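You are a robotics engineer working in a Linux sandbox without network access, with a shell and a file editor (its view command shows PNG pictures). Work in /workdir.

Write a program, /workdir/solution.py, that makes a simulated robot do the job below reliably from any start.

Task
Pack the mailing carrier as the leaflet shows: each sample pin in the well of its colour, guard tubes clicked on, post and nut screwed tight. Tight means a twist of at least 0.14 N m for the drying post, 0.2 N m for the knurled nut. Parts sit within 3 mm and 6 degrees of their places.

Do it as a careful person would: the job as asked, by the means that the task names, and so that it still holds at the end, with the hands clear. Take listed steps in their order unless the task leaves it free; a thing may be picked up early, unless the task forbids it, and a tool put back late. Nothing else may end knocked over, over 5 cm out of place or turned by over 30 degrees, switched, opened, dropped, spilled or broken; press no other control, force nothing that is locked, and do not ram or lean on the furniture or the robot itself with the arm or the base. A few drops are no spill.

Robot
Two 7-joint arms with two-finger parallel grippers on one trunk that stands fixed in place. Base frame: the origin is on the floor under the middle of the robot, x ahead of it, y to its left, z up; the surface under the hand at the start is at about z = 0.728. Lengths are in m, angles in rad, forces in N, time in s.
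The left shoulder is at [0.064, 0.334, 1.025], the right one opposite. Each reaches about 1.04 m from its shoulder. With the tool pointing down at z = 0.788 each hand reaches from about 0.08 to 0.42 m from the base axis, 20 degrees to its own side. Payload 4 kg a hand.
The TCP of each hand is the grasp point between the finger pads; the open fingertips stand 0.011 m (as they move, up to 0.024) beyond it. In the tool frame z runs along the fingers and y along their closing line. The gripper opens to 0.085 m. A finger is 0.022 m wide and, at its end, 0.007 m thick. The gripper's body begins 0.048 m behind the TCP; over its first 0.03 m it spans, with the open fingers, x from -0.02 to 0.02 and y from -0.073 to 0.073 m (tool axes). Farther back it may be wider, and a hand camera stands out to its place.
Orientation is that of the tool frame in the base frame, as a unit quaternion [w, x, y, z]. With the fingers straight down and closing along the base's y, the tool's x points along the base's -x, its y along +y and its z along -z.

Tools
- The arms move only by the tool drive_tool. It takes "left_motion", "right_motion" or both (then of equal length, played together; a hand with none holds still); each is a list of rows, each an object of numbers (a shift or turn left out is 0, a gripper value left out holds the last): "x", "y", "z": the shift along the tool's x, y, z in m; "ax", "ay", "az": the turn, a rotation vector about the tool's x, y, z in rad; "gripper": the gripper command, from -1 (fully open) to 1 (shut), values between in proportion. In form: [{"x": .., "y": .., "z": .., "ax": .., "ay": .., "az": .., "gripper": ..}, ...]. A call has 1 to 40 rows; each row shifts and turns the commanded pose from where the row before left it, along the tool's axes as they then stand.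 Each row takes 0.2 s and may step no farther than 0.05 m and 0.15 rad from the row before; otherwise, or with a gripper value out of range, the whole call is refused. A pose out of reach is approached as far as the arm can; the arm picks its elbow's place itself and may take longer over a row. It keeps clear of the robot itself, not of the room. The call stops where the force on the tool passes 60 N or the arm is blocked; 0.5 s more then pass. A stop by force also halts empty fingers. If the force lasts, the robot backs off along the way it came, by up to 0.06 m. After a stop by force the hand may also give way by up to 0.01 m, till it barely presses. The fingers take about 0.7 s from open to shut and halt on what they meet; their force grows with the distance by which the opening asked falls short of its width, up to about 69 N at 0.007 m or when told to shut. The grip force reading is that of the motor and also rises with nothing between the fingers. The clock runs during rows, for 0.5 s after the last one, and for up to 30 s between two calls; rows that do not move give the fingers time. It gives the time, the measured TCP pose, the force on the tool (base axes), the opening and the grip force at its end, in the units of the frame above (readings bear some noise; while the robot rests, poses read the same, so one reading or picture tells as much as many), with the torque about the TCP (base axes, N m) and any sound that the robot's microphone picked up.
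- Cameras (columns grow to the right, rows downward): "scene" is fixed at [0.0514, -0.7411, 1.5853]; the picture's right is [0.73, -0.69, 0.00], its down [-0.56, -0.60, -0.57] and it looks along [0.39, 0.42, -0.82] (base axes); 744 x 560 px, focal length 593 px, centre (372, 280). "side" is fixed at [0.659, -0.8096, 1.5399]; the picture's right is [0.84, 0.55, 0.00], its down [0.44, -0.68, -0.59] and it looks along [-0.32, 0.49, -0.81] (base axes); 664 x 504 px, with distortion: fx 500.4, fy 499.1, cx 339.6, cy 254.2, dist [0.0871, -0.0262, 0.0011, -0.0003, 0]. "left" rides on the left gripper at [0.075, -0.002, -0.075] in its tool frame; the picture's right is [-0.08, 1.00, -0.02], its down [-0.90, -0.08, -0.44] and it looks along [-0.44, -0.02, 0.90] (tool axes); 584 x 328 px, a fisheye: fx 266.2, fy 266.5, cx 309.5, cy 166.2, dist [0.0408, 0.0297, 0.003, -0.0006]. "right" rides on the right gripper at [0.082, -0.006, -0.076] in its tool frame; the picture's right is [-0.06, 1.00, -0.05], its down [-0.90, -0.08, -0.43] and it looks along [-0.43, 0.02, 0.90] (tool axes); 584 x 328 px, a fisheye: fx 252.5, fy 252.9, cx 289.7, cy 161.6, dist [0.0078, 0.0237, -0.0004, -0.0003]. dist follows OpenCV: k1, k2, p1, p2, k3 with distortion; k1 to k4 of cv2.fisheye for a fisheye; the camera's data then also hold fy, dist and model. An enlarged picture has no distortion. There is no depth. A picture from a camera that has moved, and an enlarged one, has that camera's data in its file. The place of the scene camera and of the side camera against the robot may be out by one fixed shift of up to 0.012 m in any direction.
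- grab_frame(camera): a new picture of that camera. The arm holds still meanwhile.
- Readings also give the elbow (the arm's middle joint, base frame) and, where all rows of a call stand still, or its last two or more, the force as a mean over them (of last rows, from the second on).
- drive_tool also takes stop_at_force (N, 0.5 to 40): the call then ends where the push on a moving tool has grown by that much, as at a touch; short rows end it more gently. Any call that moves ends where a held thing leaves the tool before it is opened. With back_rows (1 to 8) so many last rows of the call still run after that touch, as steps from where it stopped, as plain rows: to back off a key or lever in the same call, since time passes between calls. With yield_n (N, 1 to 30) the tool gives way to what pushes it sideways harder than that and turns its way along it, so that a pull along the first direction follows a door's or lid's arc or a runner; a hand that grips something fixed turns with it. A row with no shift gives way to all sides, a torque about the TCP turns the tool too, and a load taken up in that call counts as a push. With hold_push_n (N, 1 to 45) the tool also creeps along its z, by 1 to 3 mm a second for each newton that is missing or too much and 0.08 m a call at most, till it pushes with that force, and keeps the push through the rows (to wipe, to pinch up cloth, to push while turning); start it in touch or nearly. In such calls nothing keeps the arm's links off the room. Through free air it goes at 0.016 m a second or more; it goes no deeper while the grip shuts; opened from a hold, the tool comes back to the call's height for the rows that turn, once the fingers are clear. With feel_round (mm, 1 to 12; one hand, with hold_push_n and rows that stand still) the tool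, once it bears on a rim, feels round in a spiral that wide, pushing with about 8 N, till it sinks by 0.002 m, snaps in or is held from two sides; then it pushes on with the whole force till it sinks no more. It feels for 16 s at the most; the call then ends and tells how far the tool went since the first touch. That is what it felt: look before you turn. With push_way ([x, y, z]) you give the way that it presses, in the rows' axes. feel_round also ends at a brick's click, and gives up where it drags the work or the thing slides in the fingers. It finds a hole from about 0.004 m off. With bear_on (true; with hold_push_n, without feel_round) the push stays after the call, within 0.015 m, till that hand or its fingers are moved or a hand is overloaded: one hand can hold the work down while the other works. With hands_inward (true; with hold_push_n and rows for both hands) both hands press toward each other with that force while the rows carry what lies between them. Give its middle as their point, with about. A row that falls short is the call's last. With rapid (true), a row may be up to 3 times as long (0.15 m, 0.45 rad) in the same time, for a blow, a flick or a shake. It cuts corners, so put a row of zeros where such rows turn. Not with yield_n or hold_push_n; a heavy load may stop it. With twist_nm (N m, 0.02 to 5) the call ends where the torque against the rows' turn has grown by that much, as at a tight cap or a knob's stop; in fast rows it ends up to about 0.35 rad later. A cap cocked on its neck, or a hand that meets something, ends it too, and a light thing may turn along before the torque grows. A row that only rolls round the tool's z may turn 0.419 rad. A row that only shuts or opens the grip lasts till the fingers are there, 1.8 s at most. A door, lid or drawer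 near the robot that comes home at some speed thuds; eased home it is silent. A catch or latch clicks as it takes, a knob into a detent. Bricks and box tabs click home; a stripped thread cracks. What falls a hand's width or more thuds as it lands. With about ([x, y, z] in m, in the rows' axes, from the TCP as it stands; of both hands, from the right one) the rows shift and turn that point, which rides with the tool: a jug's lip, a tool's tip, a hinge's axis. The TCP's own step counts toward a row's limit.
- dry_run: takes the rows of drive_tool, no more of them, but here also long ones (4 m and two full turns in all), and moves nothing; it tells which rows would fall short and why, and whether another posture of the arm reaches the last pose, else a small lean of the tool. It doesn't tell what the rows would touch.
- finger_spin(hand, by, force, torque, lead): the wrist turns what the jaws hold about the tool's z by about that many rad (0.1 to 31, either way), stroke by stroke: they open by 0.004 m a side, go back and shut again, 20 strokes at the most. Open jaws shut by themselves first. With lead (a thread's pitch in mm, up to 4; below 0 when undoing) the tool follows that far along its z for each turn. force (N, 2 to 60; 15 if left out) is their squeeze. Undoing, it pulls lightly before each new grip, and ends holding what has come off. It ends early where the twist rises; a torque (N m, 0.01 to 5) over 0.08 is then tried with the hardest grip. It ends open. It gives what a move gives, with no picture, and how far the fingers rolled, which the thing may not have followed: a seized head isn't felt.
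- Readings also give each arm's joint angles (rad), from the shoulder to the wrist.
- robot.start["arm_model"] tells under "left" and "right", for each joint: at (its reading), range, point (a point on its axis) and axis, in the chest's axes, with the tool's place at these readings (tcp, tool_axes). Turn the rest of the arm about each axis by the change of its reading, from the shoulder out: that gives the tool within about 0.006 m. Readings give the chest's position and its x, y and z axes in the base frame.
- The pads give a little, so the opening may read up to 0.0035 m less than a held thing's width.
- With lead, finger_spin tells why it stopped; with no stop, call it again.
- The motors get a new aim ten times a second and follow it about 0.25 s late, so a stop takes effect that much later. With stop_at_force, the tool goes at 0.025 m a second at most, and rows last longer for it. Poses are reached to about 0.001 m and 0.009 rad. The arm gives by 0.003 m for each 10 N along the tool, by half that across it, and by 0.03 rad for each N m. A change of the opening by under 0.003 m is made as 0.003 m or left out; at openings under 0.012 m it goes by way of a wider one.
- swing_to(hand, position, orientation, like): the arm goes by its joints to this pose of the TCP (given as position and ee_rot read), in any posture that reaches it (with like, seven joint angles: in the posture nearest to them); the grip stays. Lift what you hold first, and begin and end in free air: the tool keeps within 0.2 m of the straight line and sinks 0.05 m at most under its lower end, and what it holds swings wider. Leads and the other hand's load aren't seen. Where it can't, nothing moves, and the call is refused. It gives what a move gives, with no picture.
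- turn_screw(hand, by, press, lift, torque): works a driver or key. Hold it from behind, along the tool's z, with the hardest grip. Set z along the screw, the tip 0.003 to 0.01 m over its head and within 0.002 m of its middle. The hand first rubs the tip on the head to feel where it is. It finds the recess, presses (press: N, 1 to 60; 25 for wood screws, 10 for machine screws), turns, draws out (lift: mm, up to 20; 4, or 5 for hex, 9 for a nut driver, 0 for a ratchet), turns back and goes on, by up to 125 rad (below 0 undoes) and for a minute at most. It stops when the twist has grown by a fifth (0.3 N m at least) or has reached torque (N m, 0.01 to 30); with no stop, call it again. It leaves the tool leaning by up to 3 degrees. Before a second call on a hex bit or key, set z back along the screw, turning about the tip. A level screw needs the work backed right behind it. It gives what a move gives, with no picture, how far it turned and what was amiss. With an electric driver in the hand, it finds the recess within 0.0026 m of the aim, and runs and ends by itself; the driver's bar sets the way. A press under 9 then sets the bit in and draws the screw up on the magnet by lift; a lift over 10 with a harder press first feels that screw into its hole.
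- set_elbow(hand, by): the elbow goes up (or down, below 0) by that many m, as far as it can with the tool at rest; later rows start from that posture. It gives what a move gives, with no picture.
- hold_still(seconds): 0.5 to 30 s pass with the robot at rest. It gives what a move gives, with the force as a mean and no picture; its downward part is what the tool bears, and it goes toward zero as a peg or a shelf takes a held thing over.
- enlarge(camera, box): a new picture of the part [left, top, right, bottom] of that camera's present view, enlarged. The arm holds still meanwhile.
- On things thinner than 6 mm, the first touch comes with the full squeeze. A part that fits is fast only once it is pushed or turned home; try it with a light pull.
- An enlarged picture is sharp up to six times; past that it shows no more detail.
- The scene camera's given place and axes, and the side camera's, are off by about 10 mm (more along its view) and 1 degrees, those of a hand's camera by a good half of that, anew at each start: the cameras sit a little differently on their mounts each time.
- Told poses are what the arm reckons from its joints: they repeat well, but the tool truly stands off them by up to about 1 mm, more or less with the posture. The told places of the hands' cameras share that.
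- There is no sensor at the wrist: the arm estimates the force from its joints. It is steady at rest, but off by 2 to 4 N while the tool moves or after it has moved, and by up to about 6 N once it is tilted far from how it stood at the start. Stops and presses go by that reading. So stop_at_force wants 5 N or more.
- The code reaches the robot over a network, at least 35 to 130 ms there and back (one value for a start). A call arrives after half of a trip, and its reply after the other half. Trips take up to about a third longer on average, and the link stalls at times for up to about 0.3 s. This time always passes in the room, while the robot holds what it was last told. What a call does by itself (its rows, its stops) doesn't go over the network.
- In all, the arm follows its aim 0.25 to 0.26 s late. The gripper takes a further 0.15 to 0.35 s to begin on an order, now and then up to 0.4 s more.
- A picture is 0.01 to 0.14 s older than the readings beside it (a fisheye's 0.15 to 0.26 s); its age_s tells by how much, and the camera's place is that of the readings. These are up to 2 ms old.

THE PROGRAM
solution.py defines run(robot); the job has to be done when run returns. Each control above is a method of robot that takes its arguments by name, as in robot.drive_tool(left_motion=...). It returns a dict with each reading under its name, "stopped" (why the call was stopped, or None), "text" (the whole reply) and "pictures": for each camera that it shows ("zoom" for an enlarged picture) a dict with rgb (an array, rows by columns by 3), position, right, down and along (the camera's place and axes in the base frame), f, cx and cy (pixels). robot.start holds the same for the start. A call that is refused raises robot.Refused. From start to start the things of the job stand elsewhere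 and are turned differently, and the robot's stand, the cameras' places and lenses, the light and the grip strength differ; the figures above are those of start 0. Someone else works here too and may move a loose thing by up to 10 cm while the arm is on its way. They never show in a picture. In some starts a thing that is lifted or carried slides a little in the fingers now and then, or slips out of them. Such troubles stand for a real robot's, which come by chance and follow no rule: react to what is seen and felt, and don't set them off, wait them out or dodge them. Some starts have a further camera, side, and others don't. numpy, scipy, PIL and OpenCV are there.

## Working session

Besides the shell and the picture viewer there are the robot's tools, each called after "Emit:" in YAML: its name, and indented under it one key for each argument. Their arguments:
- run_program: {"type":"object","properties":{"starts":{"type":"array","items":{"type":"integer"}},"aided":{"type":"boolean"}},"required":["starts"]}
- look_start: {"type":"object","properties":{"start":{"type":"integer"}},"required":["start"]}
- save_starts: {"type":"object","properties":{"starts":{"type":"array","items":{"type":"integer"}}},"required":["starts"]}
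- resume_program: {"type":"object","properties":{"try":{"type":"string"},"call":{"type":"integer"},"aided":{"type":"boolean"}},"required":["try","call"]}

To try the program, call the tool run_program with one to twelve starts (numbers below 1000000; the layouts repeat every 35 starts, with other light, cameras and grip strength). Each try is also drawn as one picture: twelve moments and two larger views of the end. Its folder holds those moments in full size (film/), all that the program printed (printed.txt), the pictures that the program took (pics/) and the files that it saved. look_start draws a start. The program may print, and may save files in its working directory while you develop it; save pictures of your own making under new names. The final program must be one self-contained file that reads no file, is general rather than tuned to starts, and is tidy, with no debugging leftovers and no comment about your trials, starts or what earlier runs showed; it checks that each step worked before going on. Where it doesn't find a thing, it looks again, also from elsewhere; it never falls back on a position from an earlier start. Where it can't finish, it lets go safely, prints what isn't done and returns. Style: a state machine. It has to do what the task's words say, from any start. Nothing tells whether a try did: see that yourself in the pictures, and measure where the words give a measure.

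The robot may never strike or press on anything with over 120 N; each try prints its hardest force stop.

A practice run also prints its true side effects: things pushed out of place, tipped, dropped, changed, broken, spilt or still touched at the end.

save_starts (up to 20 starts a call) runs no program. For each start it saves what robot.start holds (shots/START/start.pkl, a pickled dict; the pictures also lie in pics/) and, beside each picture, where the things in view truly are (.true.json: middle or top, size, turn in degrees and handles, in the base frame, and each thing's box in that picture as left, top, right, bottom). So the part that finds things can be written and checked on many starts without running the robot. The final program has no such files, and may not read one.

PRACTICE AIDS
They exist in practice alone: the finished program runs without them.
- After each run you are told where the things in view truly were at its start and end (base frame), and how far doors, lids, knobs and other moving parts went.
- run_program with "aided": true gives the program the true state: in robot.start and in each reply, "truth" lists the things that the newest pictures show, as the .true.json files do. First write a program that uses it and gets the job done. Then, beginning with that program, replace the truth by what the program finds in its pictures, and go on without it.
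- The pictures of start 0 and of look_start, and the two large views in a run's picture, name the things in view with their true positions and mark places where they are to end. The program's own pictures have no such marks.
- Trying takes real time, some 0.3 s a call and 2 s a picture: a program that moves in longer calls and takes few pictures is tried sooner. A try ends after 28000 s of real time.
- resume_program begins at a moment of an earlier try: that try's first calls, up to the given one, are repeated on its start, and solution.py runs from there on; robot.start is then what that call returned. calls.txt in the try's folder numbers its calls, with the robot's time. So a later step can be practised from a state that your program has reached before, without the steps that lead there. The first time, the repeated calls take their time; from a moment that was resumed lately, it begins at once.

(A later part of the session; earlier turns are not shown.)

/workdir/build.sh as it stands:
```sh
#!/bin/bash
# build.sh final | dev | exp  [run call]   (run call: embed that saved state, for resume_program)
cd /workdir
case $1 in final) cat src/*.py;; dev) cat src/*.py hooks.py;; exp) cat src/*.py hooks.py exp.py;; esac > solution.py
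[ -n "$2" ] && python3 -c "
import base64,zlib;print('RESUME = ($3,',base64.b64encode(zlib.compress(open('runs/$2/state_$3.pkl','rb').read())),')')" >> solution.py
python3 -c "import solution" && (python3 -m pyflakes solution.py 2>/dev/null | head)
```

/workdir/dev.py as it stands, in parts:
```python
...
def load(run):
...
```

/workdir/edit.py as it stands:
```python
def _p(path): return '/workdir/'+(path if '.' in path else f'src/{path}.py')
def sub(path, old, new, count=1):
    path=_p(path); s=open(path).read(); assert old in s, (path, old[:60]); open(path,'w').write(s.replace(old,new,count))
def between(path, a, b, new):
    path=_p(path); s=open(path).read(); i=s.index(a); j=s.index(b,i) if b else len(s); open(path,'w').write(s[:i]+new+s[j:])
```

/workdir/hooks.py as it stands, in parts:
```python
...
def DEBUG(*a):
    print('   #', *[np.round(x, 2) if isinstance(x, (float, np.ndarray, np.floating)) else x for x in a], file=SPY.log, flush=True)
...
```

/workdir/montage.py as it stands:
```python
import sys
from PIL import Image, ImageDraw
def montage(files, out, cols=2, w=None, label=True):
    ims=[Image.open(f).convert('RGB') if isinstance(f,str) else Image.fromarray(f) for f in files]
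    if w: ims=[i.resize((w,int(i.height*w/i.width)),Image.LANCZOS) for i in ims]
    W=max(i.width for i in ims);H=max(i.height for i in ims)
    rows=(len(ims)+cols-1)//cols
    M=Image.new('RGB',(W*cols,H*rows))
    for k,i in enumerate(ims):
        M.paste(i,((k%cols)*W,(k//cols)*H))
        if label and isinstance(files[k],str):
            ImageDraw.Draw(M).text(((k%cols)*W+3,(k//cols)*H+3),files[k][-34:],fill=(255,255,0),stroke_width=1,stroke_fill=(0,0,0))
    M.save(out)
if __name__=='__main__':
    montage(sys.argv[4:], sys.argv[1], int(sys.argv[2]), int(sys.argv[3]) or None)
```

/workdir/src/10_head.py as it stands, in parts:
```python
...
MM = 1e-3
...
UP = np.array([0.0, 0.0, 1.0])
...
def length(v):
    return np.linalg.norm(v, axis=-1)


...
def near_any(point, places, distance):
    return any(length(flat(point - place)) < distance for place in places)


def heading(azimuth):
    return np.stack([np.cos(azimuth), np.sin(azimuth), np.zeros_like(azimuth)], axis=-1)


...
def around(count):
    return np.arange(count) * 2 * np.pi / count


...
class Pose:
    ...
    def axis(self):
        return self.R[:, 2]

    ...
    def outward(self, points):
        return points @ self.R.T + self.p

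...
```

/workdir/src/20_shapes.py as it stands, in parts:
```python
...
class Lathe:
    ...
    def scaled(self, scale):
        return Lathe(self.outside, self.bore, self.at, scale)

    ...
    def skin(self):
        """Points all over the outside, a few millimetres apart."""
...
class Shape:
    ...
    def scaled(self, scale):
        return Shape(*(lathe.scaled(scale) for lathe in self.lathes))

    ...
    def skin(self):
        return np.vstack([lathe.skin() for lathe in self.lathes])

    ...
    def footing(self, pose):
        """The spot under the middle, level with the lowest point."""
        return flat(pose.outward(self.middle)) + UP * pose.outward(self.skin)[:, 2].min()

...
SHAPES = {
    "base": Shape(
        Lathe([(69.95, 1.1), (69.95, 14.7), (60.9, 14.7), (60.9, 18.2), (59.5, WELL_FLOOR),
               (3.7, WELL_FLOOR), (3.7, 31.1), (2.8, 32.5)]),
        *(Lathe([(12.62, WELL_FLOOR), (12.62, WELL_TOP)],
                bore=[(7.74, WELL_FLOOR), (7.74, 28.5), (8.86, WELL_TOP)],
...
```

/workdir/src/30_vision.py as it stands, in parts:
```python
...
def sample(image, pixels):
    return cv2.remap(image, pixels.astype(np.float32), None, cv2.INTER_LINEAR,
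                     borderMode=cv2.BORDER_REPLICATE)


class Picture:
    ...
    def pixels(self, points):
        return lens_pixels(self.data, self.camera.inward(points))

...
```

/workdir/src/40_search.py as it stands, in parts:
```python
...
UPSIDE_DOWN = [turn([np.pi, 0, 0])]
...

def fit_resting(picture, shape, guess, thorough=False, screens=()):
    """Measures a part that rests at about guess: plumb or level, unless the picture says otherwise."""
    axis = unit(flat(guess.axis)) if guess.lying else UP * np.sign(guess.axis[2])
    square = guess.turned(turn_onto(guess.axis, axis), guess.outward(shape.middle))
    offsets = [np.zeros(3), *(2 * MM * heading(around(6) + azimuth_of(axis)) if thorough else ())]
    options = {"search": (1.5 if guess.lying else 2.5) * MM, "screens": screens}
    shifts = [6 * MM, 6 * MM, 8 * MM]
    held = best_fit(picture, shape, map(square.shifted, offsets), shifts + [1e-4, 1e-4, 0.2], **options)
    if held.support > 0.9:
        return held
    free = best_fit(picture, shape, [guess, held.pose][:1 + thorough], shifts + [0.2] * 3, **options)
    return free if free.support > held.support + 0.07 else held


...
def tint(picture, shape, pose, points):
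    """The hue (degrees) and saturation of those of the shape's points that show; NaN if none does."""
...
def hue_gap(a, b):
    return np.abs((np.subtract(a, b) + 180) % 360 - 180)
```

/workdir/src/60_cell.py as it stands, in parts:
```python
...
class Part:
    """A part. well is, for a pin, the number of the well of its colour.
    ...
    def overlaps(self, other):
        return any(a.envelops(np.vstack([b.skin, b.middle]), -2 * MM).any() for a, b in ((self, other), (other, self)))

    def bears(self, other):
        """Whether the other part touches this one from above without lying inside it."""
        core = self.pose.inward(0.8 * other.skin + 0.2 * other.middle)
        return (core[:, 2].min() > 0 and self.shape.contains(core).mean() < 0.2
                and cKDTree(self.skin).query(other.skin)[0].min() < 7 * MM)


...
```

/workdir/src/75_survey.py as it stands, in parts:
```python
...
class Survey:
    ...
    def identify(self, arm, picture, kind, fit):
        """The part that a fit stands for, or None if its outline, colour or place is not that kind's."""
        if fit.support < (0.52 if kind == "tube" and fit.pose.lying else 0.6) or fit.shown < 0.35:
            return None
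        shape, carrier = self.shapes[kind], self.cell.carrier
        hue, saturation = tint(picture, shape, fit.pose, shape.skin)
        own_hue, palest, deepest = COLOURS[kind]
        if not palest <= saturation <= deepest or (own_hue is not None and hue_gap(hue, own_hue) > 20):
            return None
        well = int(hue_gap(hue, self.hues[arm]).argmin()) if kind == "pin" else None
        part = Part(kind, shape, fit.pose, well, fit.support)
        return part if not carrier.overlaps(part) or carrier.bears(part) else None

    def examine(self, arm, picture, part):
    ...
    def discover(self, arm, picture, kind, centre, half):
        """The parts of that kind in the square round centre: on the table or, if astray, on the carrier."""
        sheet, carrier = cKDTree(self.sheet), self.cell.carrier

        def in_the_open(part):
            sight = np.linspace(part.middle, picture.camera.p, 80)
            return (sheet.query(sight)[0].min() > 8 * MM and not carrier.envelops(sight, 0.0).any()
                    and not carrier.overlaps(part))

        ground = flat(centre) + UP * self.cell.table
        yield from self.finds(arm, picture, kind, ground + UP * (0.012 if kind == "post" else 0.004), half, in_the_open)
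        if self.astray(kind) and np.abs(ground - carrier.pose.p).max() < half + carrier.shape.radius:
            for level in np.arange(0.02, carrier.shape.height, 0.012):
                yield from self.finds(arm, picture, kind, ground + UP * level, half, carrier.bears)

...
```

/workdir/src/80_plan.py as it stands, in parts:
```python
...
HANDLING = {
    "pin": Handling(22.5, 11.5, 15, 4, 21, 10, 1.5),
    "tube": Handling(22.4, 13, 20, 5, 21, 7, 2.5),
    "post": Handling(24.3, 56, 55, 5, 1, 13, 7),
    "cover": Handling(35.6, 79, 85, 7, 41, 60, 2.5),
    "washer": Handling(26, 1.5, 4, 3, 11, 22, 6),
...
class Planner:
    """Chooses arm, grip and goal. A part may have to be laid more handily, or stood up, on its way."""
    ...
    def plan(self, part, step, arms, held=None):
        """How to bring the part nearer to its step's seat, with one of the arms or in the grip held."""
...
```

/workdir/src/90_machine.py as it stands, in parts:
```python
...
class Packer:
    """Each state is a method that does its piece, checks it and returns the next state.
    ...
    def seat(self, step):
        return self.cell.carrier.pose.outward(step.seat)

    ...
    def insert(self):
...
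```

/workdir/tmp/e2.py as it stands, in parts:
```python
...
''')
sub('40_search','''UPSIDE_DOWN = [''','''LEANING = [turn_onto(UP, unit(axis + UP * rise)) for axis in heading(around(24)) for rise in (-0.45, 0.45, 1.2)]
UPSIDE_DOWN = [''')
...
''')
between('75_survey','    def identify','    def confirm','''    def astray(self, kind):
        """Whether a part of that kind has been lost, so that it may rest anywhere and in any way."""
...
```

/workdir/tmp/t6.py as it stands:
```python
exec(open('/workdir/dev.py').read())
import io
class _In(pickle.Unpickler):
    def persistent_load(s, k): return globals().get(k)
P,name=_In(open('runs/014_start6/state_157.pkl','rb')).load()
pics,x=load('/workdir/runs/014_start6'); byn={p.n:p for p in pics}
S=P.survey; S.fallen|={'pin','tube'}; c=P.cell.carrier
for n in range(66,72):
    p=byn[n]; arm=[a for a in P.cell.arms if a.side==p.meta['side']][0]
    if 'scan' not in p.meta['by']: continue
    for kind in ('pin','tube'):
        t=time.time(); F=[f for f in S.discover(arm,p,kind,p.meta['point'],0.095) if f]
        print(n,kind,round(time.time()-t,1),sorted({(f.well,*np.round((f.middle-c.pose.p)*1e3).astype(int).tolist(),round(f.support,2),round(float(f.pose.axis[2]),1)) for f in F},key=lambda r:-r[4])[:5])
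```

View /workdir/tmp/fits.png

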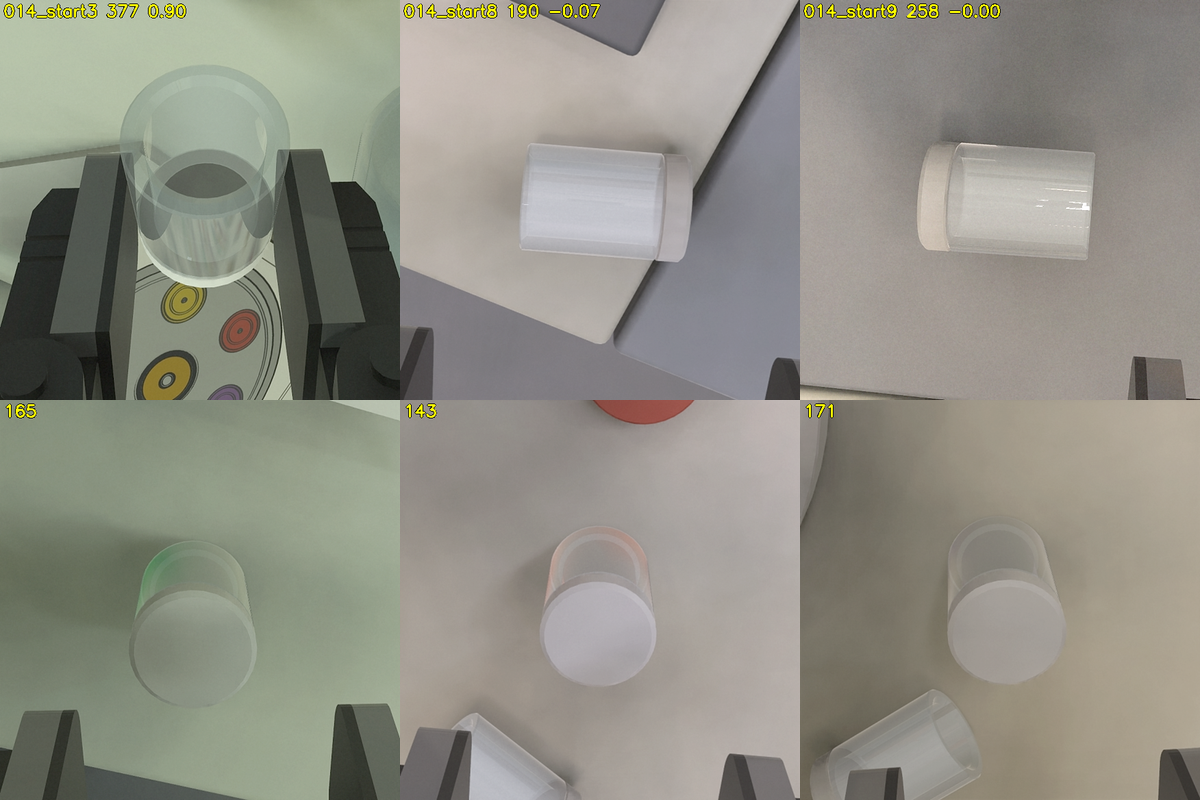

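```bash
cd /workdir && cat > tmp/e3.py <<'E'
import sys; sys.path.insert(0,'/workdir')
from edit import *
sub('40_search','def fit_resting(','''def right_way_up(picture, tube, pose):
    """Whether the top of a standing tube looks as it should: pale, and plain only if it is the cap."""
    spokes = heading(around(16))[:, None] * np.linspace(0.1, 0.82, 10)[:, None] * tube.radius
    colours = sample(picture.smooth, picture.pixels(pose.outward(spokes + UP * tube.height * pose.upright)))
    step = np.median(length(np.diff(colours, axis=1)).max(axis=1))
    mean = colours.mean(axis=(0, 1))
    return np.ptp(mean) < 0.25 * mean.max() and pose.upright == (step < 3 * picture.grain + 0.01 * length(mean))


def fit_resting(''')
sub('75_survey','''        well = int(hue_gap(hue, self.hues[arm]).argmin()) if kind == "pin" else None
        part = Part(kind, shape, fit.pose, well, fit.support)
        return part if not carrier.overlaps(part) or carrier.bears(part) else None
''','''        if kind == "tube" and not fit.pose.lying and not right_way_up(picture, shape, fit.pose):
            return None
        well = int(hue_gap(hue, self.hues[arm]).argmin()) if kind == "pin" else None
        part = Part(kind, shape, fit.pose, well, fit.support)
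        if near_any(part.middle, [carrier.pose.p], carrier.shape.radius):
            return part if part.footing[2] < self.highest_rest(kind, well) and carrier.bears(part) else None
        return part

    def highest_rest(self, kind, well=None):
        """The level up to which a part that is still wanted may have come to rest on the carrier."""
        return self.cell.table + max((step.seat[2] + (HANDLING[kind].entry + 5) * MM for step in self.steps
                                      if step.kind == kind and well in (None, step.well)), default=0.0)
''')
sub('75_survey','''            for level in np.arange(0.02, carrier.shape.height, 0.012):
''','''            for level in np.arange(0.02, self.highest_rest(kind) - ground[2], 0.01)[-6:]:
''')
E
python3 tmp/e3.py; python3 tmp/t6.py; cat > tmp/t8.py <<'E'
exec(open('/workdir/dev.py').read())
def stat(picture,tube,pose):
    spokes = heading(around(16))[:, None] * np.linspace(0.1, 0.82, 10)[:, None] * tube.radius
    colours = sample(picture.smooth, picture.pixels(pose.outward(spokes + UP * tube.height * pose.upright)))
    step = np.median(length(np.diff(colours, axis=1)).max(axis=1)); mean = colours.mean(axis=(0, 1))
    return step/(3 * picture.grain + 0.01 * length(mean)), np.ptp(mean)/mean.max()
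for run in ('014_start3','014_start4','014_start7','014_start8','014_start9','011_start0','011_start1','011_start2','011_start5','011_start10','011_start11'):
    pics,x=load('/workdir/runs/'+run); byn={p.n:p for p in pics}; sh=SHAPES['tube'].scaled(x['scale'])
    F={f['n']:f for f in x['fits'] if abs(f['lathes'][0][0][-1,1]-sh.height)<1e-5 and f['support']>.75 and f['pose'][1][2,2]>.9 and f['by'] in('approach','take','measure_fitted')}
    R=np.array([stat(byn[n],sh,Pose(*f['pose'])) for n,f in F.items()])
    far=[]
    for n,f in F.items():
        if f['by']=='approach' and 'scan' in byn[n-1].meta['by']:
            g=fit_resting(byn[n-1],sh,Pose(*f['pose']),True)
            if g.support>.6: far.append(stat(byn[n-1],sh,g.pose)[0])
    if len(R): print(run,len(R),R.min(0),R.max(0),'far',np.round(far,2))
    if run=='014_start3':
        f=max((f for f in x['fits'] if f['n']==377),key=lambda f:f['support']); print('open',stat(byn[377],sh,Pose(*f['pose'])))
E
python3 tmp/t8.py
```

```text
66 pin 5.9 [(0, 92, 112, 20, 0.78, 1.0), (5, 41, -23, 51, 0.75, 1.0), (5, 41, -23, 45, 0.73, 1.0)]
66 tube 9.6 [(None, 192, -6, 12, 0.7, 0.0)]
67 pin 7.3 [(2, 24, 152, 21, 0.77, 1.0), (5, 41, -23, 50, 0.76, 1.0), (5, 41, -23, 44, 0.72, 1.0)]
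67 tube 12.2 [(None, -34, -23, 48, 0.85, -1.0)]
68 pin 6.1 [(3, -113, -133, 21, 0.75, 1.0), (5, 41, -23, 47, 0.71, 1.0), (5, 41, -23, 47, 0.7, 1.0), (4, 4, -44, 51, 0.61, 1.0)]
68 tube 11.2 [(None, 4, -44, 53, 0.92, -1.0), (None, -34, -23, 49, 0.84, -1.0), (None, -61, -94, 11, 0.75, 0.0)]
69 pin 5.1 [(5, 40, -23, 50, 0.63, 1.0)]
69 tube 9.2 []
70 pin 6.0 [(2, 24, 152, 21, 0.8, 1.0), (0, 92, 111, 21, 0.79, 1.0), (2, 24, 152, 21, 0.79, 1.0), (1, 0, 42, 57, 0.65, 1.0), (1, 0, 42, 57, 0.64, 1.0)]
70 tube 9.2 [(None, 37, 25, 44, 0.69, -1.0)]
71 pin 6.0 []
71 tube 9.6 [(None, -36, 21, 54, 0.86, -1.0)]
014_start3 19 [0.668 0.123] [1.727 0.164] far [0.52 0.44]
open (np.float32(5.296535), np.float32(0.12847711))
014_start4 18 [0.775 0.021] [3.101 0.162] far []
014_start7 18 [0.86  0.132] [1.681 0.176] far []
014_start8 18 [0.671 0.036] [2.1   0.075] far []
014_start9 18 [0.741 0.089] [1.872 0.148] far []
011_start0 15 [0.836 0.106] [1.368 0.179] far []
011_start1 20 [0.844 0.096] [1.574 0.161] far []
011_start2 18 [0.65  0.073] [2.274 0.14 ] far []
011_start5 20 [0.737 0.1  ] [2.158 0.243] far [0.36]
011_start10 15 [0.821 0.148] [1.712 0.233] far [0.42 0.39]
011_start11 19 [0.737 0.078] [1.915 0.227] far [0.7]
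```

```bash
cd /workdir && cat > tmp/e4.py <<'E'
import sys; sys.path.insert(0,'/workdir')
from edit import *
between('40_search','def right_way_up','def fit_resting(','''def mouth_evidence(picture, tube, pose):
    """How plainly the top of a standing tube shows the ring of its wall, as a share of its brightness."""
    rings = np.linspace(0.5, 0.84, 9)[:, None, None] * tube.radius * heading(around(96))
    colours = sample(picture.smooth, picture.pixels(pose.outward(rings + UP * tube.height * pose.upright)))
    sectors = colours.reshape(9, 8, 12, 3).mean(axis=2)
    bends = length(sectors[4:] - 2 * sectors[2:-2] + sectors[:-4]).max(axis=0)
    return float(np.median(bends) / length(colours).mean())


''')
E
python3 tmp/e4.py; python3 - <<'E'
s=open('/workdir/tmp/t8.py').read()
i=s.index('def stat'); j=s.index('for run in')
s=s[:i]+"def stat(p,t,pose): return 100*mouth_evidence(p,t,pose), tint(p,t,pose,t.skin[t.skin[:,2]>t.height-1e-4])[1]\n"+s[j:]
open('/workdir/tmp/t8.py','w').write(s)
E
python3 tmp/t8.py
```

```text
014_start3 19 [0.492 0.135] [1.835 0.17 ] far [0.5 0.7]
open (12.650112807750702, nan)
014_start4 18 [0.551 0.036] [2.144 0.17 ] far []
014_start7 18 [0.677 0.143] [2.17  0.189] far []
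014_start8 18 [0.409 0.043] [1.438 0.083] far []
014_start9 18 [0.406 0.106] [1.677 0.157] far []
011_start0 15 [0.744 0.116] [2.022 0.189] far []
011_start1 20 [0.616 0.106] [1.928 0.172] far []
011_start2 18 [0.398 0.082] [1.828 0.148] far []
011_start5 20 [0.434 0.11 ] [2.007 0.247] far [0.49]
011_start10 15 [0.459 0.167] [1.473 0.246] far [0.7  0.33]
011_start11 19 [0.651 0.092] [2.505 0.239] far [0.68]
```

```bash
cd /workdir && cat > tmp/e5.py <<'E'
import sys; sys.path.insert(0,'/workdir')
from edit import *
between('75_survey','''        if kind == "tube" and not fit.pose.lying and not right''','    def highest_rest','''        well = int(hue_gap(hue, self.hues[arm]).argmin()) if kind == "pin" else None
        part = Part(kind, shape, fit.pose, well, fit.support)
        aboard = near_any(part.middle, [carrier.pose.p], carrier.shape.radius)
        if aboard and not (part.footing[2] < self.highest_rest(kind, well) and carrier.bears(part)):
            return None
        if kind != "tube" or fit.pose.lying:
            return part
        mouth = mouth_evidence(picture, shape, fit.pose) > 0.028
        if fit.pose.upright:
            return None if mouth else part
        # A tube's mouth is a bare ring, so anything else that fits in its place is the likelier.
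        return replace(part, support=0.5 + 0.1 * fit.support) if mouth and not aboard else None

''')
E
python3 tmp/e5.py; python3 tmp/t6.py | grep tube; cat >> exp.py <<'E'
# ---- one tube is stood on its cap on purpose ----
FLIP = {'on': None}
_plan2 = Planner.plan
def _flip_plan(self, part, *a):
    if FLIP['on'] is None and part.kind == 'tube': FLIP['on'] = bool(RNG.random() < 0.6)
    if not (FLIP['on'] and part.kind == 'tube' and part.pose.lying): return _plan2(self, part, *a)
    true = part.pose; part.pose = true @ Pose(UP * part.shape.height, UPSIDE_DOWN[0])
    try: return _plan2(self, part, *a)
    finally: part.pose = true
Planner.plan = _flip_plan
_sd = Packer.set_down
def set_down(self):
    r = _sd(self); part = self.plan.part
    if FLIP['on'] and part.kind == 'tube' and part.pose.axis[2] < -0.7:
        FLIP['on'] = False; part.support = 0.0; DEBUG('DROP capdown', part.middle * 1e3)
    return r
Packer.set_down = set_down
_me = mouth_evidence
def mouth_evidence(picture, tube, pose):
    e = _me(picture, tube, pose)
    key = (picture.n, pose.upright, *np.round(pose.p[:2] / 0.03))
    if key not in FLIP: FLIP[key] = 1; DEBUG('mouth', picture.n, np.round(pose.outward(tube.middle) * 1e3), pose.upright, 100 * e)
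    return e
E
./build.sh exp
```

```text
66 tube 9.2 [(None, 192, -6, 12, 0.7, 0.0)]
67 tube 12.1 []
68 tube 11.4 [(None, -61, -94, 11, 0.75, 0.0)]
69 tube 9.7 []
70 tube 10.3 []
71 tube 10.4 []
```

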